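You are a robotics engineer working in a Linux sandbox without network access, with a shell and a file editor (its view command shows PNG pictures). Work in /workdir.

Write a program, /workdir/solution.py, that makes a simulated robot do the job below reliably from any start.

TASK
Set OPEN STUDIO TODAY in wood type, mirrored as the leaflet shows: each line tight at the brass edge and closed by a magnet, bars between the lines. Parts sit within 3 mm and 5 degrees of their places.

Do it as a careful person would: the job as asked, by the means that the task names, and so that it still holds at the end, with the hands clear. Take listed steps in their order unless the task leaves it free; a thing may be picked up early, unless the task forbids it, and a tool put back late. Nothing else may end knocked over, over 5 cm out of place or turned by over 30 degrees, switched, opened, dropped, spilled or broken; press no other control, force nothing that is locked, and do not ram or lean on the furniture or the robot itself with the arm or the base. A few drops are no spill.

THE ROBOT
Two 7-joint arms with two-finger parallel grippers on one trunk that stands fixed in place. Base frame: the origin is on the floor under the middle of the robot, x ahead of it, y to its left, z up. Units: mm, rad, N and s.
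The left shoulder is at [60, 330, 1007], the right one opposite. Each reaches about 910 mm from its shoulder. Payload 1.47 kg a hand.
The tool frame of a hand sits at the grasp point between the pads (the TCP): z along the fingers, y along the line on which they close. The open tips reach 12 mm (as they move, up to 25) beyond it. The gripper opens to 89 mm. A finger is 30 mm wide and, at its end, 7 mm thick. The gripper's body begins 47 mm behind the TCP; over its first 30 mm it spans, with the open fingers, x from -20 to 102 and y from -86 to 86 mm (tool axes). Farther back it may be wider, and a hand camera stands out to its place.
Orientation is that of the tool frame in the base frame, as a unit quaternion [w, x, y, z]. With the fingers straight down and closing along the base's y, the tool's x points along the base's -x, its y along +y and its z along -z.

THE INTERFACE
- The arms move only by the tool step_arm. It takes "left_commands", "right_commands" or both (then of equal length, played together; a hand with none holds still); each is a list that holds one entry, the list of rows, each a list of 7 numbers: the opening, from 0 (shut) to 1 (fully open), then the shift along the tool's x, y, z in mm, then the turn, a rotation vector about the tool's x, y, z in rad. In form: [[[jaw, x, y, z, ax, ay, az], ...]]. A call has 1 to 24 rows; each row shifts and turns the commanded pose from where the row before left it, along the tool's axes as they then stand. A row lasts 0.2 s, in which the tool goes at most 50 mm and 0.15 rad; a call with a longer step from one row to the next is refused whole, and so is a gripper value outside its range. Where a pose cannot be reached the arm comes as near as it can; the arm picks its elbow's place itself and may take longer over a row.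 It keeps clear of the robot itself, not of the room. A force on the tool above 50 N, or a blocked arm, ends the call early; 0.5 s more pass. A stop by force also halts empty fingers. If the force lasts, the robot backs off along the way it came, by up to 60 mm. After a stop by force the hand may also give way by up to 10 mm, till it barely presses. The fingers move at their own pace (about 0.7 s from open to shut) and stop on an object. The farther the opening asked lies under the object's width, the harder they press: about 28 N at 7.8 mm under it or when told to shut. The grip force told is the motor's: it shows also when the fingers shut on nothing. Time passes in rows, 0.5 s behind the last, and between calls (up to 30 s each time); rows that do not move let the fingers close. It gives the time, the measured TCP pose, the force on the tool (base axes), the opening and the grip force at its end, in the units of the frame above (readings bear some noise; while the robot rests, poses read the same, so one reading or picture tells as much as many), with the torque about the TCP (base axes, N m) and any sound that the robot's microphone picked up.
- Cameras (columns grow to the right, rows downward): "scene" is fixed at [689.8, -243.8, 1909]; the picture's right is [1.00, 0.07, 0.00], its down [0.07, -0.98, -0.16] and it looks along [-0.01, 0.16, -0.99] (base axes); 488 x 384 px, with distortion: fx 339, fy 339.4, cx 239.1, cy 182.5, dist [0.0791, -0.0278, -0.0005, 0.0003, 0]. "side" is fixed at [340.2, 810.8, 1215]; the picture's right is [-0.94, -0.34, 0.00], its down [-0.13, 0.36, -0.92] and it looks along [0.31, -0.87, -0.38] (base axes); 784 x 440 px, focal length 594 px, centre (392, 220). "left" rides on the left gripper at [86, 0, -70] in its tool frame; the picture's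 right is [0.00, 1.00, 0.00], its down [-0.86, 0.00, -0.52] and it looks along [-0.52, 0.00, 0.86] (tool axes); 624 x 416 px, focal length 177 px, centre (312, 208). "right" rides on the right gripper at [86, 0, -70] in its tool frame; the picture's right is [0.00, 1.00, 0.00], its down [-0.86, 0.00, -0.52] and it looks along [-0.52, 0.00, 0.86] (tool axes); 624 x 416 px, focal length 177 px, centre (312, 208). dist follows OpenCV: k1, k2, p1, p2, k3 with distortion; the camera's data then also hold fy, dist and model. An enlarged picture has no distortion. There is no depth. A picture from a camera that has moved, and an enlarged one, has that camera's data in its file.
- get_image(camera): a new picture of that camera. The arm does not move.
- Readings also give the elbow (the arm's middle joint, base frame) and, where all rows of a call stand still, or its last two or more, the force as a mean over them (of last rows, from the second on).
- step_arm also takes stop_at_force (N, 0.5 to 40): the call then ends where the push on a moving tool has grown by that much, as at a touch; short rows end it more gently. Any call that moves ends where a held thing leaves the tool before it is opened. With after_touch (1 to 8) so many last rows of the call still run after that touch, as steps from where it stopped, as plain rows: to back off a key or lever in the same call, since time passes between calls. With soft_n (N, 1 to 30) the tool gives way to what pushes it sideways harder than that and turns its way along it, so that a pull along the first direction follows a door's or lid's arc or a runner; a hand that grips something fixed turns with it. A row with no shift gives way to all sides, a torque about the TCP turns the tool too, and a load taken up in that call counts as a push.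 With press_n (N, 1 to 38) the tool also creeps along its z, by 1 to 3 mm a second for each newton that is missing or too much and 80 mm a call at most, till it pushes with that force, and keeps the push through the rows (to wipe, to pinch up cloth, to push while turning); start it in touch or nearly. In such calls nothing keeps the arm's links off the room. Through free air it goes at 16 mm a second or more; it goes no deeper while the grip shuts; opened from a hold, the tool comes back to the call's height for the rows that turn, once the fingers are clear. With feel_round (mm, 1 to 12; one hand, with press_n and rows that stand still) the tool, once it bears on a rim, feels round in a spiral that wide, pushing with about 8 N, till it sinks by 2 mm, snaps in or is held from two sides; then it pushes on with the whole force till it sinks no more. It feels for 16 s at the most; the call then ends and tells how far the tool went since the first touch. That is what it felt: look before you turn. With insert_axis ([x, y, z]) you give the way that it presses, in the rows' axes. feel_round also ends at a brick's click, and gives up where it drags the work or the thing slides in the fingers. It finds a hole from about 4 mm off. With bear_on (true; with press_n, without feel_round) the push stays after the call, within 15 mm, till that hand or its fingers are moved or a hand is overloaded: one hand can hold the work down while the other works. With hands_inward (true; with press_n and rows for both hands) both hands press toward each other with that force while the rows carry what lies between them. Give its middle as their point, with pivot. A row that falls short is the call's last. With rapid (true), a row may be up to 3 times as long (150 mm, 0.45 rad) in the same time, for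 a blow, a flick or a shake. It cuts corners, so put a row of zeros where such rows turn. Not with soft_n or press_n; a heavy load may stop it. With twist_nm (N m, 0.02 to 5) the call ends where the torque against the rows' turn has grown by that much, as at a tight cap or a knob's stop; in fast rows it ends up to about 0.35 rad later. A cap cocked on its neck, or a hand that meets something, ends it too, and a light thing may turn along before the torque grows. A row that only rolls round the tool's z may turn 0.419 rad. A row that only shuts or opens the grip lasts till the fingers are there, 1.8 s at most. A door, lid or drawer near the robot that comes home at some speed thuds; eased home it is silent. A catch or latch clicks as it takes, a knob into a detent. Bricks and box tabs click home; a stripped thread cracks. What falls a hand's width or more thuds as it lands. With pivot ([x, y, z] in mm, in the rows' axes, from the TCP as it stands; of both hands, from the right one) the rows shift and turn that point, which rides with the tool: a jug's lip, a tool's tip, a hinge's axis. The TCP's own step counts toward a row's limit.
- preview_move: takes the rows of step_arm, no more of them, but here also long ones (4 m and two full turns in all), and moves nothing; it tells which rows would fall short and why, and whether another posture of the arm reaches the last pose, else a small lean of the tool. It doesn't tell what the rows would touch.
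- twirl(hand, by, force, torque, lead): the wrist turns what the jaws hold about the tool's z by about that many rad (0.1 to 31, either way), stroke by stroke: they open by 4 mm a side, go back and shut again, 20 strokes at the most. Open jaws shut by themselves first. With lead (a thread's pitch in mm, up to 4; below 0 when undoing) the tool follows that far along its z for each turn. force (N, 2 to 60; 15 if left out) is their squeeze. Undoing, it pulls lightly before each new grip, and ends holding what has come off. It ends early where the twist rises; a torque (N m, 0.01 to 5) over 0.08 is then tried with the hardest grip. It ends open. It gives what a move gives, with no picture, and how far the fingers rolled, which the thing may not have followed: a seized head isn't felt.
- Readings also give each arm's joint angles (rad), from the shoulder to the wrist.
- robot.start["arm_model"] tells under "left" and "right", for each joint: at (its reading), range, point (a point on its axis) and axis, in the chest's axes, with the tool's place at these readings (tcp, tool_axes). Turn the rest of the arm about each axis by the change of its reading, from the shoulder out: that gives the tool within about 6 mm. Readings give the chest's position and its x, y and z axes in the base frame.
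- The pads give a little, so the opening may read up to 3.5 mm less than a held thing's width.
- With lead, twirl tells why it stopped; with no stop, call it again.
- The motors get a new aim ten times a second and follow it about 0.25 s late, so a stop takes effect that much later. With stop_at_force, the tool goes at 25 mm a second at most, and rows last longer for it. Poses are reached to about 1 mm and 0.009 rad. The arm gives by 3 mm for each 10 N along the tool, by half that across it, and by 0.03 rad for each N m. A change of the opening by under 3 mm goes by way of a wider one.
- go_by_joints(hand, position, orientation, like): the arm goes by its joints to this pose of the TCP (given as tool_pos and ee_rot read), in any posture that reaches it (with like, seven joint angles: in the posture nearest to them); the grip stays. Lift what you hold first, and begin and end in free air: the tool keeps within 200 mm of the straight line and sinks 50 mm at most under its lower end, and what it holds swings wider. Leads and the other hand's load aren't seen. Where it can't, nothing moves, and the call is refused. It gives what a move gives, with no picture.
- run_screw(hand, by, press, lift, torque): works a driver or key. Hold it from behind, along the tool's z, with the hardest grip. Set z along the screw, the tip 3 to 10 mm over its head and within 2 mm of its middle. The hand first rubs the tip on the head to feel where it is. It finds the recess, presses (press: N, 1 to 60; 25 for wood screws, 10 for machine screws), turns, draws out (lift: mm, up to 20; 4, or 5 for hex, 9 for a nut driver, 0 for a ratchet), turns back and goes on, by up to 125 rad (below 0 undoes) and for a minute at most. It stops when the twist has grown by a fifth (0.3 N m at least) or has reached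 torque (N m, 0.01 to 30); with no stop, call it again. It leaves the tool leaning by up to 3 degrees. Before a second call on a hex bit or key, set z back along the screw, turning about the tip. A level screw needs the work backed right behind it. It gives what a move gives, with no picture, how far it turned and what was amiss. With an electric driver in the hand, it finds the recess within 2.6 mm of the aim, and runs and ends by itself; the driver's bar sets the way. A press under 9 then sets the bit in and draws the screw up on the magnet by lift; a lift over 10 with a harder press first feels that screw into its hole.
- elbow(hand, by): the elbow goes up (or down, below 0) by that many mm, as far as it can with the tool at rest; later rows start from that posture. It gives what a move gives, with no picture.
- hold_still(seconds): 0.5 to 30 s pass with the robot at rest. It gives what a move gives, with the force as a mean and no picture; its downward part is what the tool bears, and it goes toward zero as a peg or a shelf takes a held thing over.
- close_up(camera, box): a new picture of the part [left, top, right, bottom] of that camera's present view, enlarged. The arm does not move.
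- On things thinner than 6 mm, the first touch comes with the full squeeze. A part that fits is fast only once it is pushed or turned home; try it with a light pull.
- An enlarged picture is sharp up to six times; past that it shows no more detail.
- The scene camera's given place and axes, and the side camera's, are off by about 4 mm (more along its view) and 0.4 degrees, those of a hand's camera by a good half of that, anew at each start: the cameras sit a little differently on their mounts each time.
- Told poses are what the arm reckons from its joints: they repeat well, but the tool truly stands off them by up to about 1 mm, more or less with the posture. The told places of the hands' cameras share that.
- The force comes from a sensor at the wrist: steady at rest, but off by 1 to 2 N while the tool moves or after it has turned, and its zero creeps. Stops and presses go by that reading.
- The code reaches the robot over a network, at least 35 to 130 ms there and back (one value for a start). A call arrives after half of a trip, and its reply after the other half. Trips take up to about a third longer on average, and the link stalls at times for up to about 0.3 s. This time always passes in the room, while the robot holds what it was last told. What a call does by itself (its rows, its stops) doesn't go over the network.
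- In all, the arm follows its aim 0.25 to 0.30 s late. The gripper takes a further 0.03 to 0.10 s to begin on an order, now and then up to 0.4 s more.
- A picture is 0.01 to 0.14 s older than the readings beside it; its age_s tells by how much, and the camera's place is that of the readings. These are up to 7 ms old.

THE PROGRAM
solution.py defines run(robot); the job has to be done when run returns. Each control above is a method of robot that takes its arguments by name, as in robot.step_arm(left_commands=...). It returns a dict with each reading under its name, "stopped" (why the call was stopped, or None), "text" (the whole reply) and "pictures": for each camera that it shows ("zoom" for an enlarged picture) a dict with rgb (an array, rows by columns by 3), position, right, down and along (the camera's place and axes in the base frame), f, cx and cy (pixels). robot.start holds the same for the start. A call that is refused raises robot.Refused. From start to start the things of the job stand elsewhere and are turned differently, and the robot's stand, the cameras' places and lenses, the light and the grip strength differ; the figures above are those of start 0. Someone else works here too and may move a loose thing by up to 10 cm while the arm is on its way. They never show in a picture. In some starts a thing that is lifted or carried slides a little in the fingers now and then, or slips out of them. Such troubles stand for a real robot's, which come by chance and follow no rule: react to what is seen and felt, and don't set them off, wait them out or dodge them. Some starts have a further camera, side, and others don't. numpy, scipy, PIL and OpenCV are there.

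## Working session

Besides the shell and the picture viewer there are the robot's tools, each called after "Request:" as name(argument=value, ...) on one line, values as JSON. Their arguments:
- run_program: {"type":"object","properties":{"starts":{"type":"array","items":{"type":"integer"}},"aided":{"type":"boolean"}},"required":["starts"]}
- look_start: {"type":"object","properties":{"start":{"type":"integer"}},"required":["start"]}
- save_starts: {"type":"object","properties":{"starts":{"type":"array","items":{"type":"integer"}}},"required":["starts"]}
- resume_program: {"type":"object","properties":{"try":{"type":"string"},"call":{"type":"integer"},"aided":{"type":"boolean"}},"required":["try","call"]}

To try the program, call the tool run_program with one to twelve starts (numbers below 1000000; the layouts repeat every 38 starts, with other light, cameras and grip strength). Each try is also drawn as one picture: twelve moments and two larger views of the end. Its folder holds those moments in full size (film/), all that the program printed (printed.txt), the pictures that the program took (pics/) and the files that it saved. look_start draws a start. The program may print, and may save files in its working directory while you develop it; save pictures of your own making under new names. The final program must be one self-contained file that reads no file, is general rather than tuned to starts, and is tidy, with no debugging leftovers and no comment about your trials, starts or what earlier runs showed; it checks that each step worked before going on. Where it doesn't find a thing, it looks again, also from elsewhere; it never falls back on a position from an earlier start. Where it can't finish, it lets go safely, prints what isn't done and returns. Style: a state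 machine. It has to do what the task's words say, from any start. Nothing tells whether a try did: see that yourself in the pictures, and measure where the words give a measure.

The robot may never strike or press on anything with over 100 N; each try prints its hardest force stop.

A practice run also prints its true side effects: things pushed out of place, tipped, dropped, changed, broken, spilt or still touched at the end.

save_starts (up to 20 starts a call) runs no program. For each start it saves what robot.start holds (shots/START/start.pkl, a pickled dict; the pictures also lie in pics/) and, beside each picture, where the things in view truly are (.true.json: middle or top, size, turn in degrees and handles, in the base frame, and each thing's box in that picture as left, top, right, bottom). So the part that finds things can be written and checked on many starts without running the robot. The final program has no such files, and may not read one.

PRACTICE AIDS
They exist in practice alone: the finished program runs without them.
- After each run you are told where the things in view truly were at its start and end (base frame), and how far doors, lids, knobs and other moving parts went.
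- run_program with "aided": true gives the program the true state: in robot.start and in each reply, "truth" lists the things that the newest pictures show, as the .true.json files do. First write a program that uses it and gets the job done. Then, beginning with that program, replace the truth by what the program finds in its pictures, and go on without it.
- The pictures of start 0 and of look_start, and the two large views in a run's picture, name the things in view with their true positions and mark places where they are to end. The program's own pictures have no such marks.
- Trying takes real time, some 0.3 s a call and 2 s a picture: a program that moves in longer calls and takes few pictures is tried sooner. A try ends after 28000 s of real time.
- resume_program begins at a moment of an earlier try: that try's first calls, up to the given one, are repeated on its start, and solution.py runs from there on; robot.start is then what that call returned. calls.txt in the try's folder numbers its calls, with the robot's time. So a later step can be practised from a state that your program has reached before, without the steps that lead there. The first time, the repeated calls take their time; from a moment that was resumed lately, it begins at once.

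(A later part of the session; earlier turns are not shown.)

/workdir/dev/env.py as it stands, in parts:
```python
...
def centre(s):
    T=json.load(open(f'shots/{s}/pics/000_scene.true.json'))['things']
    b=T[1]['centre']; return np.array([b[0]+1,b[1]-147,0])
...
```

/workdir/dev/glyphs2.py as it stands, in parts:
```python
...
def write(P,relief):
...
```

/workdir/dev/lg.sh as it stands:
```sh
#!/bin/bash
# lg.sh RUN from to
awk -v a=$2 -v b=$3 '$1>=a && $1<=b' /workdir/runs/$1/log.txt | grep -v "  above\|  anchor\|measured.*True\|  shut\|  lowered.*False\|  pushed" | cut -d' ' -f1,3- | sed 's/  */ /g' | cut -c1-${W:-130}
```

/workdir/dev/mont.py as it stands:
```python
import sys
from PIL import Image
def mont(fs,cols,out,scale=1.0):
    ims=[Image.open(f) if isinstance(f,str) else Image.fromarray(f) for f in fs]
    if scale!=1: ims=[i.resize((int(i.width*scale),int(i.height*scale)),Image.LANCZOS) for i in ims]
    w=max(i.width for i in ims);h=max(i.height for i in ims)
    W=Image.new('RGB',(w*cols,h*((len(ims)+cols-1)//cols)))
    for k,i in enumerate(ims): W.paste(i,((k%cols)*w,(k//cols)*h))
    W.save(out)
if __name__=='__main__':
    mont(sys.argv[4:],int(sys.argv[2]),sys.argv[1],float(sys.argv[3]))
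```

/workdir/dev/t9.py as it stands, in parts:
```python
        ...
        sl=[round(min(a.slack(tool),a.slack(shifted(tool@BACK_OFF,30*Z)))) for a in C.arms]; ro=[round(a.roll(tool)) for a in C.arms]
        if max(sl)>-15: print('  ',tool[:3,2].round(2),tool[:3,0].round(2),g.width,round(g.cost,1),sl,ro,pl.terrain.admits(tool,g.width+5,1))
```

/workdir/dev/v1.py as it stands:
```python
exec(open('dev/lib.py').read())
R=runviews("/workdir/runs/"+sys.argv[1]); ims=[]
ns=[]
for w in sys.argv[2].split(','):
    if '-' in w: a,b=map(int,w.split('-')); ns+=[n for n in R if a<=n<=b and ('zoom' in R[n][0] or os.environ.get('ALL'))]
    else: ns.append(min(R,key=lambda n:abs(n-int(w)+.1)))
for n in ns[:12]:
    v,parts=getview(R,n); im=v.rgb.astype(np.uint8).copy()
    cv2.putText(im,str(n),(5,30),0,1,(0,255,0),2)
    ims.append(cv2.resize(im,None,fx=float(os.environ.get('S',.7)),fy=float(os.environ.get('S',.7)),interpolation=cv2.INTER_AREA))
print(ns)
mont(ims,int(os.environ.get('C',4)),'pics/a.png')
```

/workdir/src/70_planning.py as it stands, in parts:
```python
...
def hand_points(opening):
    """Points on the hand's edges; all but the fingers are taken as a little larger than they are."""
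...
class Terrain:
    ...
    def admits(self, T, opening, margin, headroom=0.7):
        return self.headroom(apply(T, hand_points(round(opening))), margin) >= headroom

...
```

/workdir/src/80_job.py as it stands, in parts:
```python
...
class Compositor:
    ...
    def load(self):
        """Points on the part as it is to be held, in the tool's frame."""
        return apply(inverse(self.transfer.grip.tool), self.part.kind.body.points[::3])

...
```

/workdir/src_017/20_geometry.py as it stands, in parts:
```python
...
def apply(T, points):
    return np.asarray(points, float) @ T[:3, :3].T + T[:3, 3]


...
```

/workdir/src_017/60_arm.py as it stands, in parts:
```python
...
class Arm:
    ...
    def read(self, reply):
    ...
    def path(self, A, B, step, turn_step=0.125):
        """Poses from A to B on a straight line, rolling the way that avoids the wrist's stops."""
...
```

```bash
cd /workdir && python - <<'EOF'
s=open('dev/t9.py').read()
s=s.replace("        if max(sl)>-15: print(","        P=hand_points(round(g.width+5)); W=apply(tool,P); t=pl.terrain; t.admits(tool,30,1); i,j=np.clip(np.round(W[:,:2]-t.CORNER),0,t.SHAPE-1).astype(int).T; h=W[:,2]-t.widened[1][i,j]; k=h.argmin()\n        if max(sl)>0: print(P[k].round(),W[k].round(),h[k].round(1),")
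open('dev/t9.py','w').write(s)
EOF
python dev/t9.py
```

```text
12 O at (175, -29) 85.05969414764724 ['P at (59, -55)', 'N at (59, -9)', 'E at (59, -33)', 'O at (175, -29)']
[108.   6. -43.] [ 66. -14. -35.] -57.7    [ 0.76 -0.07 -0.64] [-0.64  0.06 -0.77] 26.0 4.0 [45, 70] [141, -156] False
[108.   6. -43.] [ 60. -13. -15.] -37.9    [ 0.64 -0.06 -0.77] [-0.76  0.07 -0.64] 26.0 2.6 [29, 54] [143, -157] False
[108.   6. -43.] [ 60. -13.  -8.] -30.9    [ 0.64 -0.06 -0.77] [-0.76  0.07 -0.64] 26.0 3.6 [30, 54] [143, -158] False
[-19.  64. -20.] [182.  34.  48.] -44.7    [ 0.5  -0.04 -0.87] [-0.86  0.07 -0.5 ] 26.0 1.4 [7, 30] [145, -159] False
[-12.  64. -20.] [179.  34.  52.] -41.1    [ 0.5  -0.04 -0.87] [-0.86  0.07 -0.5 ] 26.0 2.4 [5, 28] [145, -159] False
[ 19. -64. -20.] [182.  34.  48.] -44.7    [ 0.5  -0.04 -0.87] [ 0.86 -0.07  0.5 ] 26.0 1.4 [7, 30] [-35, 21] False
[ 12. -64. -20.] [179.  34.  52.] -41.1    [ 0.5  -0.04 -0.87] [ 0.86 -0.07  0.5 ] 26.0 2.4 [5, 28] [-35, 21] False
[ 12. -64. -20.] [171.  35.  44.] -33.6    [ 0.64 -0.06 -0.77] [ 0.76 -0.07  0.64] 26.0 2.6 [29, 54] [-37, 23] False
[ 12. -64. -20.] [172.  35.  51.] -26.6    [ 0.64 -0.06 -0.77] [ 0.76 -0.07  0.64] 26.0 3.6 [30, 54] [-37, 22] False
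[ 19. -64. -20.] [170.  35.  47.] -30.5    [ 0.76 -0.07 -0.64] [ 0.64 -0.06  0.77] 26.0 4.0 [45, 70] [-39, 24] False
29 T at (173, -11) -87.38747301522055 ['E at (58, -34)', 'magnet at (58, 16)', 'N at (59, -10)', 'T at (173, -11)']
[ 19. -57. -19.] [171.  46.  48.] -29.8    [ 0.5   0.02 -0.87] [0.87 0.04 0.5 ] 21.0 1.4 [21, -83] [-15, 37] False
[ 19. -64. -19.] [174.  53.  55.] -22.8    [ 0.5   0.02 -0.87] [0.87 0.04 0.5 ] 21.0 2.4 [18, -85] [-15, 37] False
[ 12. -64. -19.] [161.  53.  44.] -18.7    [ 0.64  0.03 -0.77] [0.77 0.03 0.64] 21.0 2.6 [45, -61] [-16, 39] False
[ 12. -64. -19.] [161.  53.  51.] -11.7    [ 0.64  0.03 -0.77] [0.77 0.03 0.64] 21.0 3.6 [45, -61] [-16, 39] False
[ 19. -57. -19.] [160.  45.  47.] -15.6    [ 0.77  0.03 -0.64] [0.64 0.03 0.77] 21.0 4.0 [61, -45] [-16, 40] False
[108. -26. -43.] [ 64. -42. -35.] -57.7    [ 0.77  0.03 -0.64] [-0.64 -0.03 -0.77] 21.0 4.0 [61, -45] [164, -140] False
[108. -26. -43.] [ 57. -42. -15.] -37.9    [ 0.64  0.03 -0.77] [-0.77 -0.03 -0.64] 21.0 2.6 [45, -61] [164, -141] False
[108. -26. -43.] [ 58. -42.  -8.] -30.9    [ 0.64  0.03 -0.77] [-0.77 -0.03 -0.64] 21.0 3.6 [45, -61] [164, -141] False
[-19.  57. -19.] [171.  46.  48.] -29.8    [ 0.5   0.02 -0.87] [-0.87 -0.04 -0.5 ] 21.0 1.4 [21, -83] [165, -143] False
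[-19.  64. -19.] [174.  53.  55.] -22.8    [ 0.5   0.02 -0.87] [-0.87 -0.04 -0.5 ] 21.0 2.4 [18, -85] [165, -143] False
33 T at (171, -4) -112.78037659721058 ['N at (59, -10)', 'E at (59, -33)', 'magnet at (59, 16)', 'T at (171, -4)']
[ 12. -64. -19.] [192.  56.  45.] -63.2    [ 0.46 -0.19 -0.87] [ 0.8  -0.34  0.5 ] 21.0 1.4 [14, -87] [-41, 11] False
[ 19. -64. -19.] [200.  53.  55.] -67.8    [ 0.46 -0.19 -0.87] [ 0.8  -0.34  0.5 ] 21.0 2.4 [12, -90] [-41, 10] False
[ 19. -57. -19.] [189.  49.  49.] -59.4    [ 0.59 -0.25 -0.77] [ 0.71 -0.3   0.64] 21.0 2.6 [34, -62] [-43, 11] False
[ 19. -57. -19.] [190.  49.  56.] -52.4    [ 0.59 -0.25 -0.77] [ 0.71 -0.3   0.64] 21.0 3.6 [35, -62] [-43, 11] False
[ 12. -64. -19.] [182.  60.  42.] -50.8    [ 0.71 -0.3  -0.64] [ 0.59 -0.25  0.77] 21.0 4.0 [50, -46] [-45, 11] False
[-15.  30.  23.] [199. -15.  -7.] 5.5    [ 0.3   0.71 -0.64] [0.25 0.59 0.77] 40.0 4.0 [4, -263] [68, 110] True
[108. -26. -43.] [ 60.  14. -35.] -56.7    [ 0.71 -0.3  -0.64] [-0.59  0.25 -0.77] 21.0 4.0 [50, -46] [135, -169] False
[-19.  57. -19.] [189.  49.  49.] -59.4    [ 0.59 -0.25 -0.77] [-0.71  0.3  -0.64] 21.0 2.6 [34, -62] [137, -169] False
[-19.  57. -19.] [190.  49.  56.] -52.4    [ 0.59 -0.25 -0.77] [-0.71  0.3  -0.64] 21.0 3.6 [35, -62] [137, -169] False
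[-12.  64. -19.] [192.  56.  45.] -63.2    [ 0.46 -0.19 -0.87] [-0.8   0.34 -0.5 ] 21.0 1.4 [14, -87] [139, -169] False
[-19.  64. -19.] [200.  53.  55.] -67.8    [ 0.46 -0.19 -0.87] [-0.8   0.34 -0.5 ] 21.0 2.4 [12, -90] [139, -170] False
[108.  19. -43.] [111. -98. -35.] -31.2    [ 0.3   0.71 -0.64] [-0.25 -0.59 -0.77] 40.0 4.0 [4, -263] [-112, -70] False
```

```bash
cd /workdir && for d in runs/015_* runs/017_* runs/018_*; do echo "$d: left=$(grep -c 'left the fingers' $d/printed.txt) test=$(grep -c 'TEST DROP' $d/log.txt) notwhere=$(grep -c 'not where' $d/printed.txt) fallen=$(grep found $d/log.txt | grep -v '\[.* 1\. *\]$' | wc -l) calls=$(wc -l < $d/calls.txt) t=$(tail -1 $d/calls.txt)"; done; python - <<'EOF'
import json,glob,os
import sys; sys.path.insert(0,'/workdir/dev')
from env import centre
import numpy as np
for s in range(38):
    th={}
    for f in glob.glob(f'/workdir/shots/{s}/pics/*.true.json'):
        for t in json.load(open(f))['things']: th[(t['name'],tuple(t['centre']))]=t
    c=centre(s); c=np.array([round((c[0]-27)/50)*50+27,round((c[1]+5)/50)*50-5,762.])
    far=[(t['name'].split()[1],(np.array(t['centre'])-c)[:2].round().astype(int).tolist(),t['yaw']) for t in th.values() if t['centre'][0]-c[0]>135 or t['tilt']>3]
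    print(s,c[:2],len(th),far)
EOF
```

```text
runs/015_start0: left=0 test=0 notwhere=0 fallen=1 calls=593 t=593 997.7 s step_arm
runs/015_start31: left=0 test=0 notwhere=0 fallen=1 calls=649 t=649 1056.6 s step_arm
runs/015_start8: left=0 test=0 notwhere=1 fallen=0 calls=615 t=615 1065.2 s step_arm
runs/017_start14: left=2 test=0 notwhere=0 fallen=11 calls=758 t=758 1181.1 s step_arm
runs/017_start17: left=0 test=0 notwhere=1 fallen=3 calls=581 t=581 877.8 s step_arm
runs/017_start24: left=0 test=0 notwhere=0 fallen=3 calls=368 t=368 479.9 s step_arm
runs/017_start27: left=1 test=0 notwhere=0 fallen=0 calls=947 t=947 1303.4 s step_arm
runs/017_start30: left=2 test=0 notwhere=0 fallen=7 calls=804 t=804 1154.0 s step_arm
runs/017_start36: left=1 test=0 notwhere=0 fallen=4 calls=600 t=600 861.7 s step_arm
runs/018_start12: left=3 test=3 notwhere=0 fallen=11 calls=779 t=779 1148.3 s step_arm
runs/018_start16: left=5 test=4 notwhere=1 fallen=29 calls=878 t=878 1556.0 s step_arm
runs/018_start2: left=5 test=5 notwhere=0 fallen=13 calls=1049 t=1049 1504.6 s step_arm
runs/018_start20: left=2 test=2 notwhere=1 fallen=42 calls=1007 t=1007 1700.9 s step_arm
runs/018_start28: left=2 test=2 notwhere=0 fallen=4 calls=182 t=182 239.4 s step_arm
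runs/018_start29: left=2 test=2 notwhere=0 fallen=2 calls=1232 t=1232 1623.4 s step_arm
runs/018_start33: left=8 test=6 notwhere=1 fallen=10 calls=950 t=950 1331.7 s step_arm
runs/018_start35: left=6 test=5 notwhere=0 fallen=18 calls=1012 t=1012 1538.5 s step_arm
runs/018_start7: left=7 test=7 notwhere=0 fallen=11 calls=873 t=873 1301.0 s step_arm
runs/018_start9: left=6 test=4 notwhere=0 fallen=8 calls=895 t=895 1308.2 s step_arm
0 [ 677. -105.] 16 [('p', [146, -59], -153.0), ('s', [182, -224], -56.0), ('u', [167, -416], -97.0)]
1 [ 577. -155.] 16 [('n', [132, -198], -24.0), ('u', [182, -75], 42.0), ('o', [153, -15], -70.0)]
2 [627. -55.] 16 [('p', [159, -51], 142.0), ('n', [156, -199], 81.0), ('s', [157, -311], 138.0)]
3 [627. -55.] 16 [('p', [176, -151], 131.0)]
4 [ 627. -105.] 16 [('s', [174, -177], -72.0), ('d', [58, 372], -10.0), ('i', [159, -104], -122.0), ('t', [160, -51], -4.0)]
5 [627.  45.] 16 [('n', [-77, -377], -119.0), ('s', [173, -113], 109.0), ('t', [-86, 379], 38.0)]
6 [577. -55.] 16 [('p', [155, -74], 51.0), ('n', [163, -4], 55.0)]
7 [677. -55.] 16 [('s', [173, -92], -26.0)]
8 [ 527. -105.] 16 [('s', [141, -209], 34.0), ('i', [168, -17], -120.0)]
9 [677.  -5.] 16 [('u', [129, -208], -120.0), ('i', [171, -57], 83.0)]
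10 [527. -55.] 16 [('o', [-71, 380], -168.0), ('s', [178, -80], -37.0), ('i', [154, -13], 140.0)]
11 [ 577. -105.] 16 []
12 [627.  45.] 16 [('o', [-104, 374], 81.0), ('o', [175, -30], -95.0)]
13 [577. -55.] 16 [('s', [175, -217], 110.0)]
14 [677.  -5.] 16 [('s', [181, -425], -2.0), ('i', [155, -112], -49.0), ('t', [-1, 393], 48.0)]
15 [ 627. -105.] 16 [('o', [159, -16], -120.0), ('p', [119, -247], 88.0), ('s', [181, -104], 105.0), ('o', [167, -297], 76.0)]
16 [677.  -5.] 16 [('p', [182, -152], -161.0), ('u', [171, -273], 12.0), ('i', [171, -67], 81.0), ('o', [168, -338], -103.0)]
17 [ 627. -105.] 16 [('s', [142, -105], 169.0), ('t', [145, -38], 55.0), ('i', [153, -297], -180.0)]
18 [ 577. -105.] 16 [('p', [161, -251], 16.0), ('n', [-90, -376], -58.0), ('i', [160, -361], 143.0), ('t', [181, -68], -53.0)]
19 [ 677. -105.] 16 [('n', [-64, -378], -20.0), ('u', [161, -176], 42.0), ('i', [151, -52], 25.0), ('t', [71, 376], -26.0)]
20 [ 577. -155.] 16 [('o', [79, 379], -151.0), ('p', [170, -39], 57.0), ('s', [-83, -381], -89.0), ('u', [177, -102], -30.0), ('t', [-87, 379], 149.0), ('o', [154, -213], 17.0)]
21 [ 677. -105.] 16 [('o', [-104, 379], -37.0), ('i', [163, -193], 20.0)]
22 [577.  -5.] 16 [('n', [44, -380], 165.0), ('u', [166, -274], 108.0), ('i', [166, -88], 18.0)]
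23 [527.  45.] 16 [('p', [158, -208], 102.0), ('s', [167, -293], 82.0), ('t', [178, -79], -35.0), ('u', [159, -142], -168.0)]
24 [627. -55.] 16 [('s', [167, -326], 36.0), ('t', [10, 386], -95.0), ('i', [137, -171], -19.0)]
25 [ 677. -105.] 16 [('s', [168, -176], -157.0), ('u', [175, -363], -6.0), ('i', [145, -236], 2.0), ('o', [-98, 378], -12.0), ('o', [155, -73], -38.0)]
26 [527.  -5.] 16 [('s', [161, -307], 26.0), ('u', [145, -44], 69.0), ('i', [165, -153], 173.0), ('o', [142, -235], 101.0)]
27 [ 377. -105.] 16 [('t', [159, -93], -30.0), ('i', [168, -273], -153.0), ('o', [158, -182], -122.0)]
28 [527.  -5.] 16 [('p', [151, -336], 74.0), ('n', [-93, -368], 165.0), ('s', [156, -156], 2.0), ('t', [157, -79], -15.0), ('t', [183, -19], 102.0), ('o', [172, -214], 9.0)]
29 [ 677. -105.] 16 [('p', [164, -126], -105.0), ('n', [171, -187], 48.0), ('t', [173, -11], -87.0), ('o', [-94, -373], -179.0)]
30 [627. -55.] 16 [('p', [149, -410], -157.0), ('block', [60, 372], 128.0), ('s', [160, -212], 133.0), ('t', [166, -10], -22.0), ('o', [183, -85], 41.0)]
31 [ 327. -155.] 16 [('p', [181, -37], 139.0), ('u', [123, -210], -107.0)]
32 [ 577. -105.] 16 [('p', [168, -39], 154.0), ('n', [182, -233], 150.0), ('s', [155, -151], -72.0), ('i', [166, -288], 117.0)]
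33 [ 677. -155.] 16 [('p', [-105, -374], 180.0), ('n', [129, -277], 84.0), ('t', [172, -5], -113.0)]
34 [ 627. -155.] 16 [('p', [131, -295], -78.0), ('i', [123, -244], -78.0), ('t', [173, -35], -52.0), ('o', [-64, -380], 12.0)]
35 [627. -55.] 16 [('n', [155, -50], 145.0), ('block', [73, 370], -163.0), ('o', [180, -162], -121.0)]
36 [ 377. -105.] 16 [('e', [-32, 373], -46.0), ('block', [83, 373], -128.0), ('u', [166, -276], 110.0), ('i', [175, 0], -176.0), ('o', [152, -119], -8.0)]
37 [ 627. -155.] 16 [('p', [-24, -374], 131.0), ('u', [129, -22], -173.0), ('o', [168, -291], 92.0)]
```

```bash
cd /workdir && awk '$1>=802 && $1<=813' runs/018_start16/steps.txt | cut -c1-330; dev/lg.sh 018_start16 790 815; cat runs/01[78]_*/log.txt | grep anchor | awk '{print $(NF-2)}' | sort -n | awk '{a[NR]=$1} END{print NR,a[1],a[2],a[3],a[5],a[10],a[int(NR/10)],a[int(NR/2)]}'
```

```text
802 left [684.4  52.7 830.2] [0.92, 0.906, -0.745, 1.367, 0.716, 0.958, 0.559] [0.3 0.3 0.2] 54.1 | left joints allow a turn about the tool's z of: [4.363, -2.618]
803 left [687.3  51.6 804.9] [0.899, 0.951, -0.717, 1.353, 0.731, 0.923, 0.553] [-0.2 -0.3 -0.2] 54.1 | left joints allow a turn about the tool's z of: [4.363, -2.618]
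804 left [687.3  51.7 804.9] [0.899, 0.951, -0.717, 1.353, 0.731, 0.923, 0.553] [-0.4 -0.3 -0.1] 40.8 | left joints allow a turn about the tool's z of: [4.363, -2.618]
805 left [687.5  51.4 819.8] [0.901, 0.93, -0.726, 1.347, 0.716, 0.948, 0.564] [-0.2 -0.  -0.2] 40.8 | left joints allow a turn about the tool's z of: [4.363, -2.618]
807 left [619.7 158.1 840.6] [0.161, 0.775, -0.141, 1.368, 0.719, 1.435, -2.313] [-0.6 -0.  -1. ] 40.8 | left joints allow a turn about the tool's z of: [0.873, -5.411]
808 left [619.1 158.8 830.6] [0.159, 0.785, -0.138, 1.377, 0.719, 1.419, -2.323] [-0.7 -0.  -0.8] 40.8 | left joints allow a turn about the tool's z of: [0.873, -5.585]
809 left [619.6 158.4 829.6] [0.157, 0.791, -0.134, 1.374, 0.719, 1.417, -2.321] [0.  0.  0.2] 40.8 | left joints allow a turn about the tool's z of: [0.873, -5.585] / stopped in row 2 (left hand): the force on the tool changed by as much as was asked; the commanded pose now lies on the row's line, as far along as the tool got
810 left [619.6 158.4 829.8] [0.162, 0.785, -0.138, 1.377, 0.714, 1.41, -2.318] [0.2 0.1 0.1] 47.6 | left joints allow a turn about the tool's z of: [0.873, -5.585]
811 left [620.2 159.2 844.6] [0.159, 0.764, -0.136, 1.37, 0.707, 1.433, -2.302] [-0.1 -0.  -0.2] 47.6 | left joints allow a turn about the tool's z of: [0.873, -5.411]
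812 left [619.4 158.9 869.5] [0.154, 0.73, -0.134, 1.36, 0.696, 1.47, -2.274] [ 0.2  0.  -0.3] 47.6 | left joints allow a turn about the tool's z of: [0.873, -5.411]
798 found T at (-1, 48) 0.82 z 13.3 yaw -156 [-0.8 -0. 0.6]
798 the T of STUDIO <- T at (-1, 48) left cost 8.6 gap 7.0 to [-60. 160. 6.] lean 3
801 hover 1.0 [ 1.5 -1. 1.9] 9.4 z 15.2
809 down [-0. -0.6 30. ] [0. 0. 0.2]
485 -1.01 -0.67 -0.62 -0.26 -0.12 -0.02 0.82
```

```bash
cd /workdir && dev/lg.sh 018_start29 880 1182 | head -90
```

```text
884 hover 1.0 [ 1.9 1.2 -0. ] 0.2 z 7.5
893 in hand 0.73 [-0.74 -0.57 -1.07] [-0.72 0.16 0.26]
895 lowered [ 0.42 -0.62 22.45] drop 1.8 [-0.5 0.1 0.5] True
898 in hand 0.68 [ 0.05 0.29 -0.53] [-0.09 0.04 0.08]
900 lowered [ 0.08 0.17 22.15] drop 1.8 [-0.3 -0.1 0.2] True
903 in hand 0.68 [ 0.08 -0.3 0.26] [-0.11 0.03 0.04]
906 lowered [ 1.15 0.55 22.27] drop 1.8 [0.2 0. 0.3] True
909 in hand 0.7 [ 0.15 0.28 -0.05] [ 0.04 -0.1 0.03]
911 lowered [ 0.87 -0.3 22.52] drop 1.8 [ 0.2 -0.1 0.8] True
914 in hand 0.72 [ 0.01 -0.31 0.31] [-0.05 -0.02 -0.02]
916 lowered [ 0.78 -0.31 22.22] drop 1.8 [-0.1 -0.4 0.3] True
922 down [ 0.8 0.1 -0.6] [0.1 0.2 0.2]
925 the O of STUDIO <- O at (-58, 161) right cost 0.0 gap 7.0 to [ 0. 33. 12.] lean 0
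929 hover 0.98 [ 0.1 -0.3 0. ] 0.3 z 7.5
939 in hand 0.79 [-0.55 1.18 -0.76] [0.78 0.25 0.33]
941 lowered [ 0.64 0.33 22.69] drop 1.8 [0. 0. 0.] True
945 in hand 0.77 [-0.15 -0.32 0.53] [0.26 0.23 0.13]
947 lowered [ 0.57 0.06 23.04] drop 1.9 [0. 0. 0.4] True
951 in hand 0.77 [ 0.11 0.18 -0.37] [0. 0.2 0.08]
953 lowered [ 0.5 0.05 22.72] drop 1.8 [-0.2 0. 0.3] True
957 in hand 0.76 [-0.14 0.15 -0.05] [0.03 0.1 0.14]
959 lowered [ 0.35 0.65 22.84] drop 1.8 [-0.2 0. 0.3] True
963 in hand 0.76 [ 0.16 -0.05 0.11] [-0.05 0.11 0.1 ]
965 lowered [ 1.12 0.58 22.81] drop 1.8 [-0.1 -0.2 0.4] True
971 down [ 0.4 0.4 -0.1] [-0.2 0.1 0.4]
974 the O of STUDIO <- O at (-58, 161) left cost 1.3 gap 7.0 to [ 0. 33. 12.] lean 10
981 hover 1.0 [-0.8 2.5 0. ] 0.7 z 7.5
991 in hand 0.75 [ 0.65 -0.15 -0.77] [-0.82 -0.07 -0.2 ]
994 lowered [ 1.21 0.7 22.38] drop 1.8 [-0.1 0.4 0.6] True
998 in hand 0.72 [-0.01 -0.25 0.1 ] [-0.32 -0.08 -0.01]
1001 lowered [ 0.26 0.33 22.18] drop 1.8 [-0.1 0.3 0.2] True
1005 in hand 0.74 [-0.07 0.34 -0.1 ] [ 0.06 -0.06 0.02]
1008 lowered [ 0.02 -0.65 22.2 ] drop 1.8 [0.2 0.1 0.6] True
1012 in hand 0.76 [-0. -0.09 0.4 ] [-0.01 0.1 -0.02]
1015 lowered [ 0.02 -0.42 22.23] drop 1.8 [-0.2 0.2 0.1] True
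1019 in hand 0.74 [ 0.3 0.16 -0.13] [ 0.08 0.07 -0. ]
1022 lowered [ 0.27 0.28 22.32] drop 1.8 [-0.3 0.1 0.6] True
1028 down [ 0. 0.5 -0.5] [-0.1 0.1 0. ]
1031 the O of STUDIO <- O at (-59, 163) left cost 1.3 gap 7.0 to [ 0. 33. 12.] lean 10
1035 hover 0.98 [ 1.8 -0.3 -0. ] 0.4 z 7.5
1045 in hand 0.81 [0.61 1.06 0.18] [ 0.84 0.51 -0.27]
1047 lowered [-0.72 -0.1 22.71] drop 2.3 [0.1 0.3 0.7] True
1051 in hand 0.77 [-0.21 0.11 0.38] [0.06 0.27 0.01]
1054 lowered [ 0.59 -0.34 22.97] drop 2.8 [-0.3 0.8 0.5] True
1058 in hand 0.78 [-0.01 0.14 0.09] [0.16 0.15 0.14]
1061 lowered [-0.12 0.23 22.94] drop 3.0 [0.3 0.6 0.8] True
1065 in hand 0.79 [ 0.11 -0.09 -0.07] [0.04 0.19 0.03]
1068 lowered [ 0.37 -0.03 23.03] drop 3.1 [-0.3 0.1 0.6] True
1072 in hand 0.79 [-0.06 0.01 -0.22] [0.07 0.06 0.13]
1075 lowered [ 0.47 0.24 22.78] drop 2.9 [-0.6 0.1 0.8] True
1081 down [ 0.6 -0.6 0.5] [ 0.4 -0.5 0.3]
1084 the O of STUDIO <- O at (-57, 163) left cost 1.4 gap 7.0 to [ 0. 33. 12.] lean 15
1087 hover 1.0 [ 1.7 0.2 -0. ] 0.8 z 7.5
1096 in hand 0.68 [ 0.3 -2.48 -0.15] [-0.48 -0.1 0.21]
1098 lowered [ 0.32 -0.41 22.38] drop 1.8 [0.2 0.6 0. ] True
1102 in hand 0.71 [0.62 0.06 0.2 ] [-0.06 -0.14 -0.01]
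1104 lowered [ 0.56 0.03 22.56] drop 1.8 [0.1 0.7 0.8] True
1108 in hand 0.68 [-0.35 0. 0.2 ] [-0.1 0. 0.01]
1111 lowered [ 0.61 0.12 22.4 ] drop 1.8 [-0. 0.4 0.8] True
1115 in hand 0.68 [-0.12 0.24 -0.28] [0.01 0.1 0.06]
1118 lowered [ 1.33 -0.23 22.18] drop 1.8 [-0.2 0.4 1. ] True
1122 in hand 0.69 [0.18 0.09 0.11] [0.12 0.1 0.1 ]
1125 lowered [ 1.51 -0.46 22.36] drop 1.8 [-0. 0.1 0.7] True
1130 down [ 0.8 -0.6 -0.5] [-0. 0.2 0.5]
1133 the O of STUDIO <- O at (-55, 163) left cost 1.8 gap 7.0 to [ 0. 33. 12.] lean 20
1137 hover 1.0 [1.3 0.5 0. ] 0.7 z 7.5
1146 in hand 0.91 [1.1 0.12 0.27] [ 0.3 -0.13 0.29]
1148 lowered [ 0.42 -0.08 23.42] drop 2.0 [0.1 0.3 0.5] True
1152 in hand 0.92 [-0.29 0.09 -0.06] [-0.03 -0.12 0.05]
1154 lowered [ 0.47 0.13 23.49] drop 2.0 [-0.1 0.7 0.4] True
1158 in hand 0.89 [ 0.04 0.09 -0.26] [-0.03 -0.09 -0.03]
1160 lowered [ 0.85 0.51 23.06] drop 1.8 [0.4 0.1 0.5] True
1164 in hand 0.95 [0.38 0. 0.23] [-0.02 -0.02 -0.08]
1166 lowered [-0.04 0.24 23.28] drop 2.0 [0.5 0. 0.4] True
1170 in hand 0.93 [-0.18 -0. -0.32] [ 0.15 -0.07 0.03]
1172 lowered [ 0.13 -0.18 23.21] drop 1.8 [-0.2 -0.1 1. ] True
1177 down [0.6 0.3 0.2] [-0. 0.2 0.6]
1180 no plan for T at (173, -11)
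```

```bash
cd /workdir && awk '$1>=825 && $1<=884' runs/018_start29/log.txt | cut -d' ' -f1,3- | sed 's/  */ /g' | cut -c1-150; cat runs/01[78]_*/log.txt | grep anchor | awk '{n=NF; s=($n<=3)? $(n-2):$(n-1); print s}' | sort -n | awk '{a[NR]=$1} END{print NR,a[1],a[2],a[3],a[5],a[10],a[int(NR/10)],a[int(NR/2)]}'; cat runs/018_*/log.txt | grep anchor | awk '{print $(NF-2), $(NF-1)}' | sort -n | head -5
```

```text
825 anchor [ 0.34 -0. -0.17] -0.02 0.82 460 2
826 in hand 0.74 [ 0.85 -0.95 -0.56] [-1.01 0.3 -0.13]
828 lowered [ 1.03 0.42 22.09] drop 1.8 [ 0.2 -0.5 0.2] True
831 anchor [ 0.05 -0.02 -0.11] 0.02 0.83 460 2
832 in hand 0.65 [-0.01 0.5 0.03] [-0.03 -0.01 -0.07]
834 above [ 1.28 -0.24 22.13] [-0.51 -0.2 0.01]
835 lowered [ 1.28 -0.14 22.13] drop 1.8 [0.3 0.2 0.5] True
838 anchor [-0.17 0.01 0.11] -0.03 0.83 461 2
839 in hand 0.68 [-0.27 0.08 0.18] [-0.05 0.02 0.03]
841 above [ 0.57 -0.66 22.49] [-0.48 -0.26 0.08]
842 lowered [ 0.67 -0.66 22.39] drop 1.8 [0.1 0.4 0.7] True
845 anchor [0.1 0.01 0.13] 0.03 0.8 460 2
846 in hand 0.69 [-0.24 -0.07 -0.22] [0.05 0.02 0.03]
848 above [ 0.74 -0.36 21.95] [-0.1 -0.26 -0.08]
849 lowered [ 0.84 -0.25 21.95] drop 1.8 [-0.3 0.5 0.6] True
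852 anchor [-0.17 0.11 -0.18] 0.01 0.82 459 2
853 in hand 0.64 [0.11 0.28 0.34] [-0.02 0.04 -0.07]
855 above [ 0.56 -0.49 22.47] [-0.68 -0.14 -0.17]
856 lowered [ 0.46 -0.69 22.67] drop 1.8 [-0.8 -0.7 1.5] True
862 down [-0.4 0.7 -0.5] [ 0.1 -0.3 0.9]
865 the O of STUDIO <- O at (55, 427) left cost 4.2 gap 7.0 to [-60. 160. 8.] lean 10
868 hover 0.98 [ 1.2 -0.2 -0. ] 0.2 z -0.5
871 shut 26.0 of 26.0 [-0.3 0.2 -0.6] [-0.3 -0.4 -0.2]
876 down [ 0.5 0.4 -0.7] [-0.1 -0.1 0.4]
879 the O of STUDIO <- O at (-60, 160) right cost 0.0 gap 7.0 to [ 0. 33. 12.] lean 0
884 hover 1.0 [ 1.9 1.2 -0. ] 0.2 z 7.5
485 0.53 0.55 0.56 0.64 0.71 0.77 0.84
0.68 208
0.71 421
0.72 1079
0.72 788
0.73 1095
```

```bash
cd /workdir && W=150 dev/lg.sh 018_start29 640 826 | tail -42; python dev/v1.py 018_start29 826,832,893,1146
```

```text
669 the O of STUDIO <- O at (52, 425) left cost 2.7 gap 7.0 to [ 0. 33. 12.] lean 20
673 hover 1.0 [ 1.8 -0.6 0. ] 0.1 z -0.5
683 in hand 0.91 [ 0.8 -0.03 1.62] [ 0.36 0.19 -0.25]
685 lowered [-0.11 -0.02 23.41] drop 3.5 [-0.1 0.2 0.5] True
689 in hand 0.95 [-0.12 -0.17 -0.28] [-0. 0.11 -0.12]
691 lowered [ 0.63 -0.29 23.15] drop 3.2 [0.2 0.1 1.2] True
695 in hand 0.97 [ 0.16 0.08 -0.14] [0.01 0.08 0.04]
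697 lowered [ 0.39 -0.23 22.95] drop 3.1 [-0. 0.2 0.7] True
701 in hand 0.98 [-0.16 -0.17 0.25] [0.02 0.09 0.02]
703 lowered [ 0.6 0.06 23.06] drop 3.4 [ 0.4 -0.1 0.6] True
707 in hand 0.97 [-0.09 0.43 0.06] [0.09 0.03 0.12]
709 lowered [ 0.54 0.13 23.28] drop 3.5 [ 0.4 -0.5 0.6] True
715 down [ 0.5 -0.4 0.5] [-0.3 0.2 0.4]
718 the O of STUDIO <- O at (53, 424) left cost 4.3 gap 7.0 to [ 0. 33. 12.] lean 10
721 hover 0.98 [ 1.7 0.6 -0. ] 0.1 z -0.5
730 in hand 0.71 [ 0.44 -1.01 -0.84] [-0.39 -0.29 -0.04]
733 lowered [ 0.14 -0.49 22.32] drop 1.8 [ 0.2 -0.1 0.3] True
737 in hand 0.68 [ 0.41 -0.32 0.09] [-0.39 -0.07 -0.03]
740 lowered [ 0.4 -0.59 22.27] drop 1.8 [-0. 0.3 0.6] True
744 in hand 0.72 [-0.26 0.36 -0.27] [-0.01 -0.14 0.07]
746 lowered [ 0.45 -0.11 22.14] drop 1.8 [ 0.3 -0.1 0.9] True
750 in hand 0.74 [0.11 0.13 0.1 ] [ 0.01 0.01 -0.01]
752 lowered [-0.46 -0.56 22.38] drop 1.8 [ 0. -0.3 0.2] True
756 in hand 0.71 [ 0.16 -0.35 0.07] [-0.01 -0.01 -0.01]
758 lowered [ 0.63 -0.52 22.13] drop 1.8 [0.3 0.2 0.5] True
763 down [-0.3 0.1 -0.8] [0.1 0.4 0.3]
766 the O of STUDIO <- O at (55, 425) left cost 4.4 gap 7.0 to [ 0. 33. 12.] lean 15
770 hover 1.0 [-0.6 1.6 0. ] 0.4 z -0.5
779 in hand 0.93 [0.98 0.03 0.21] [ 0.64 -0.16 0.21]
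781 lowered [ 0.05 -0.42 23.39] drop 2.1 [ 0.1 -0.2 1. ] True
785 in hand 0.95 [0.05 0.15 0.24] [ 0.04 -0.12 0.07]
787 lowered [ 0.59 -0.67 23.11] drop 2.4 [0.3 0.3 0. ] True
791 in hand 0.94 [-0.09 -0.35 -0.36] [-0.11 -0.07 -0.03]
793 lowered [ 0.45 0.05 23.08] drop 2.1 [0.4 0.3 0.8] True
797 in hand 0.97 [ 0. -0.03 0.32] [ 0.17 -0.01 -0.04]
799 lowered [ 0.37 0.1 23.33] drop 2.4 [0.1 0.3 0.4] True
803 in hand 0.98 [-0.01 0.19 0.08] [ 0.02 -0.05 -0.07]
805 lowered [ 0.38 -0.29 23.28] drop 2.5 [-0.2 0.9 0.8] True
810 down [0.1 0.6 0.3] [-0.1 -0.2 0.6]
813 the O of STUDIO <- O at (55, 426) left cost 5.0 gap 7.0 to [ 0. 33. 12.] lean 15
816 hover 0.99 [ 0. 1. -0.] 0.3 z -0.5
826 in hand 0.74 [ 0.85 -0.95 -0.56] [-1.01 0.3 -0.13]
[826, 832, 893, 1146]
```

View /workdir/pics/a.png

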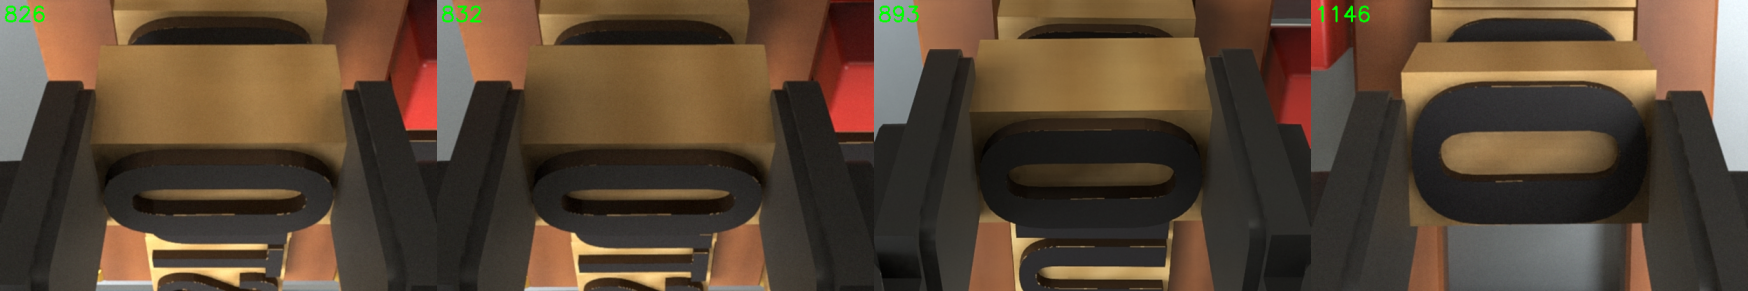

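```bash
cd /workdir && awk '$1>=618 && $1<=669' runs/018_start29/log.txt | cut -d' ' -f1,3- | sed 's/  */ /g' | cut -c1-150; python dev/v1.py 018_start29 640-668
```

```text
621 hover 1.0 [-0.4 2.5 0. ] 0.1 z -0.5
624 shut 39.9 of 40.0 [-0.3 -0.7 0.3] [ 0.3 -0.2 0.4]
630 anchor [ 0.14 0.3 -0.28] 0.01 0.77 462 2
631 in hand 0.68 [ 0.57 -1.05 -0.83] [-0.63 0.3 0.11]
633 above [ 0.15 0.56 22.8 ] [-0.26 0.09 -0.05]
634 lowered [ 0.65 0.06 22.6 ] drop 1.8 [-0. 0.4 0.4] True
637 anchor [-0.35 -0.06 0.21] -0.04 0.8 466 2
638 in hand 0.64 [-0.37 -0.17 0. ] [-0.17 0.06 -0.06]
640 above [ 0.13 -0.27 22.37] [-0.34 -0.1 -0.03]
641 lowered [ 0.43 -0.37 22.27] drop 1.8 [0.3 0.1 0.2] True
644 anchor [ 0.12 -0.05 -0.02] 0.04 0.8 460 2
645 in hand 0.65 [ 0.32 -0. 0.09] [ 0.01 -0.03 -0.06]
647 above [ 0.36 0.08 22.18] [-0.67 -0.13 -0.22]
648 lowered [ 0.66 -0.22 22.48] drop 1.8 [0.2 0.5 0.8] True
651 anchor [-0.03 -0.1 -0.15] 0.01 0.81 460 2
652 in hand 0.71 [-0.24 0.54 -0.34] [0.11 0.03 0.13]
654 lowered [ 0.14 -0.14 22.3 ] drop 1.8 [ 0.1 -0.7 0.2] True
657 anchor [ 0.16 0.05 -0.04] -0.05 0.82 458 2
658 in hand 0.72 [ 0.38 -0.18 0.42] [ 0.08 -0.09 -0.08]
660 lowered [ 0.59 -0.22 22.78] drop 1.8 [0. 0. 0.5] True
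666 down [ 0.2 0.3 -0.2] [0.1 0. 0.7]
669 the O of STUDIO <- O at (52, 425) left cost 2.7 gap 7.0 to [ 0. 33. 12.] lean 20
[643, 644, 645, 650, 651, 652, 656, 657, 658]
```

View /workdir/pics/a.png

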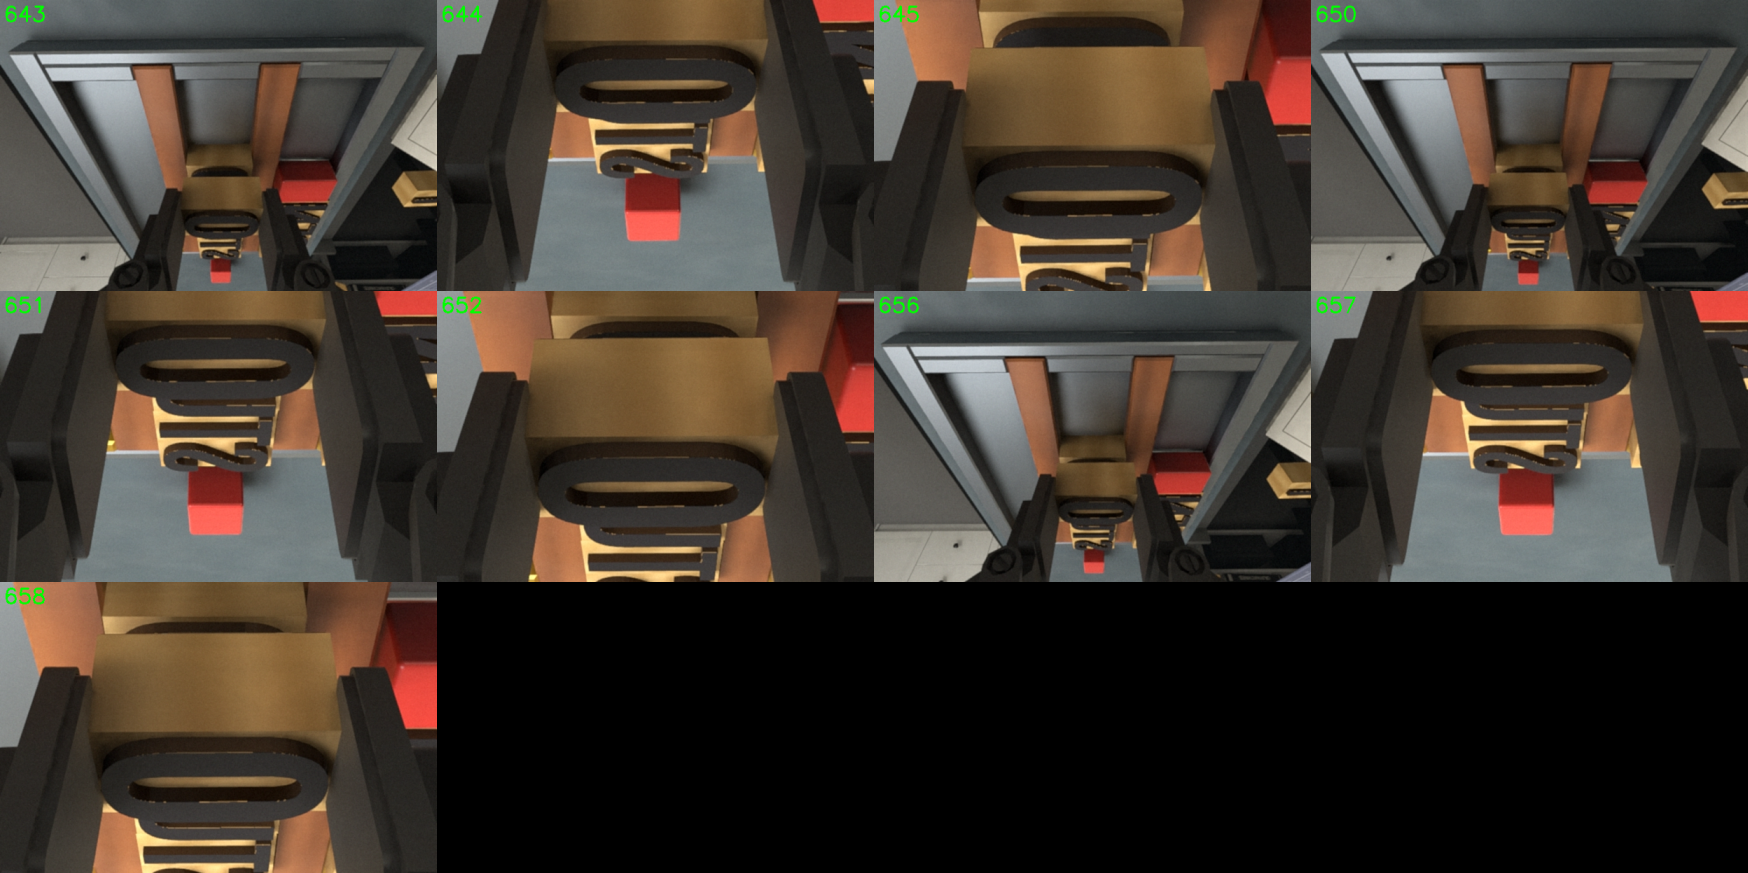

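```bash
cd /workdir && awk '$1>=560 && $1<=619' runs/018_start29/log.txt | cut -d' ' -f1,3- | sed 's/  */ /g' | cut -c1-150 | tail -40
```

```text
564 down [ 0.3 -0.3 0. ] [-0. 0.3 0.1]
567 the O of STUDIO <- O at (51, 423) left cost 1.3 gap 7.0 to [ 0. 33. 12.] lean 10
571 hover 0.96 [ 0.8 -1.1 -0. ] 0.3 z -0.5
574 shut 39.9 of 40.0 [ 0.1 -0. -0. ] [-0. 0.1 -0.5]
579 anchor [ 0.31 -0.01 -0.13] -0.0 0.83 458 2
580 in hand 0.71 [ 0.76 -1.7 -0.74] [-0.53 -0.48 -0.17]
582 lowered [ 0.15 0.62 22.27] drop 1.8 [0.3 0.4 0.5] True
585 anchor [ 0.06 0.22 -0.11] 0.02 0.84 456 2
586 in hand 0.72 [-0.04 0.31 0.04] [ 0. -0.27 0.05]
588 above [ 0.72 0.11 22.21] [-0.34 0.16 0.27]
589 lowered [ 0.52 0.21 22.11] drop 1.8 [0.5 0.4 0.5] True
592 anchor [-0.07 -0.28 0.12] 0.01 0.84 454 2
593 in hand 0.73 [-0.15 -0.34 0.27] [-0.04 -0.15 0.13]
595 above [-0.05 -0.44 22.45] [-0.62 -0.09 0.24]
596 lowered [ 0.15 -0.44 22.45] drop 1.8 [0.2 0.3 0.3] True
599 anchor [ 0.14 0.04 -0.17] -0.02 0.83 454 2
600 in hand 0.7 [ 0.36 0.04 -0.18] [-0.11 -0.05 0.05]
602 above [ 0.12 -0.68 22.31] [-0.57 -0.15 0.15]
603 lowered [ 0.22 -0.57 22.21] drop 1.8 [0.1 0. 0. ] True
606 anchor [ 0.07 -0.16 0.17] 0.01 0.86 453 2
607 in hand 0.73 [0.13 0.15 0.09] [ 0.12 -0.05 0.07]
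609 lowered [ 0.65 0.07 22.36] drop 1.8 [0.6 0.3 0.7] True
614 down [-0. 0.4 -0.6] [ 0.1 -0.1 0.2]
617 the O of STUDIO <- O at (52, 422) left cost 1.9 gap 7.0 to [ 0. 33. 12.] lean 15
```

```bash
cd /workdir && awk '$1>=455 && $1<=530' runs/018_start29/log.txt | cut -d' ' -f1,3- | sed 's/  */ /g' | cut -c1-150 | grep -v anchor | tail -60
```

```text
461 in hand 0.73 [ 0.6 -2.06 -2.08] [-1.16 0.15 -0.14]
463 above [-0.12 0.46 18.89] [-0.09 0.32 0.29]
464 above [-0.22 0.06 14.69] [ 0.24 -0.36 -0.14]
465 lowered [ 0.38 -0.44 1.29] drop 1.8 [ 0.1 -0.3 0.4] False
466 pushed -0.79 [-0.1 0.5 -1.1] False
471 measured O 0.78 [0.33 0.91 0. ] 0.4 True
471 the magnet of STUDIO <- magnet at (14, -322) right cost 0.0 gap 7.0 to [ 0. 58. 11.] lean 0
476 hover 0.98 [-0.6 -1.5 -0. ] 0.4 z 7.0
479 shut 35.9 of 36.0 [ 0.7 -0.4 0.4] [0.1 0.1 0.1]
483 TEST DROP magnet [ 2. 10. 43.]
483 None [ 0. 39. 69.]
489 measured O 1.0 [-0.15 -0.26 -0. ] 0.1 True
489 measured P 1.0 [ 0.09 -0.14 0. ] 0.1 True
489 measured E 0.99 [-0.09 -0.03 -0. ] 0.2 True
489 measured N 0.97 [ 0.03 -0.08 -0. ] 0.2 True
489 measured magnet 1.0 [-0.24 0.2 -0. ] 0.1 True
490 measured S 1.0 [-0.46 -0.21 0. ] 0.1 True
490 measured T 0.99 [-0.48 -0.09 -0. ] 0.2 True
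490 measured U 0.99 [-0.17 0. -0. ] 0.1 True
490 measured D 0.63 [-0.05 0.1 0. ] 0.0 True
490 measured I 0.0 [-0.14 0.25 -0. ] 0.2 True
490 measured O 0.48 [ 0.42 1.14 -0. ] 0.6 True
494 found magnet at (1, 12) 0.94 z 32.3 yaw 102 [ 0.02 -0.05 1. ]
495 found D at (2, 30) 0.79 z 17.1 yaw -90 [0.07 0.03 1. ]
495 the I of STUDIO <- magnet at (1, 12) right cost 4.6 gap 7.0 to [ 0. -160. 7.] lean 21
498 hover 0.93 [0.4 0.3 0. ] 3.0 z 32.3
501 shut 35.9 of 36.0 [-0.2 0.4 -0.4] [-0.1 0. -0.1]
506 down [ 0.1 0.5 -1.6] [-0.4 0. 0.2]
514 measured O 0.99 [-0.02 -0.25 0. ] 0.1 True
514 measured P 1.0 [ 0.22 -0.13 0. ] 0.0 True
514 measured E 1.0 [ 0.03 -0.03 -0. ] 0.2 True
514 measured N 0.97 [ 0.14 -0.05 -0. ] 0.1 True
514 measured magnet 1.0 [-0.16 0.26 -0. ] 0.1 True
515 measured S 0.98 [-0.34 -0.1 0. ] 0.1 True
515 measured T 0.99 [-0.35 0.02 -0. ] 0.1 True
515 measured U 0.99 [-0.07 0.1 0. ] 0.1 True
515 measured D 0.98 [0.19 0.77 0.93] 2.7 True
516 the I of STUDIO <- D at (2, 30) right cost 4.0 gap 2.5 to [ -60. -160. 8.] lean 4
519 hover 0.32 [-1. 0.1 -5.6] 4.5 z 11.5
519 found I at (0, 9) 1.0 z 11.5 yaw 90 [0. 0. 1.]
519 the O of STUDIO <- O at (52, 423) left cost 1.3 gap 7.0 to [ 0. 33. 12.] lean 10
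524 hover 0.97 [-1.2 0.2 0. ] 0.0 z -0.5
527 shut 39.9 of 40.0 [ 0.1 -0.3 0.1] [-0.1 -0.4 -0.1]
```

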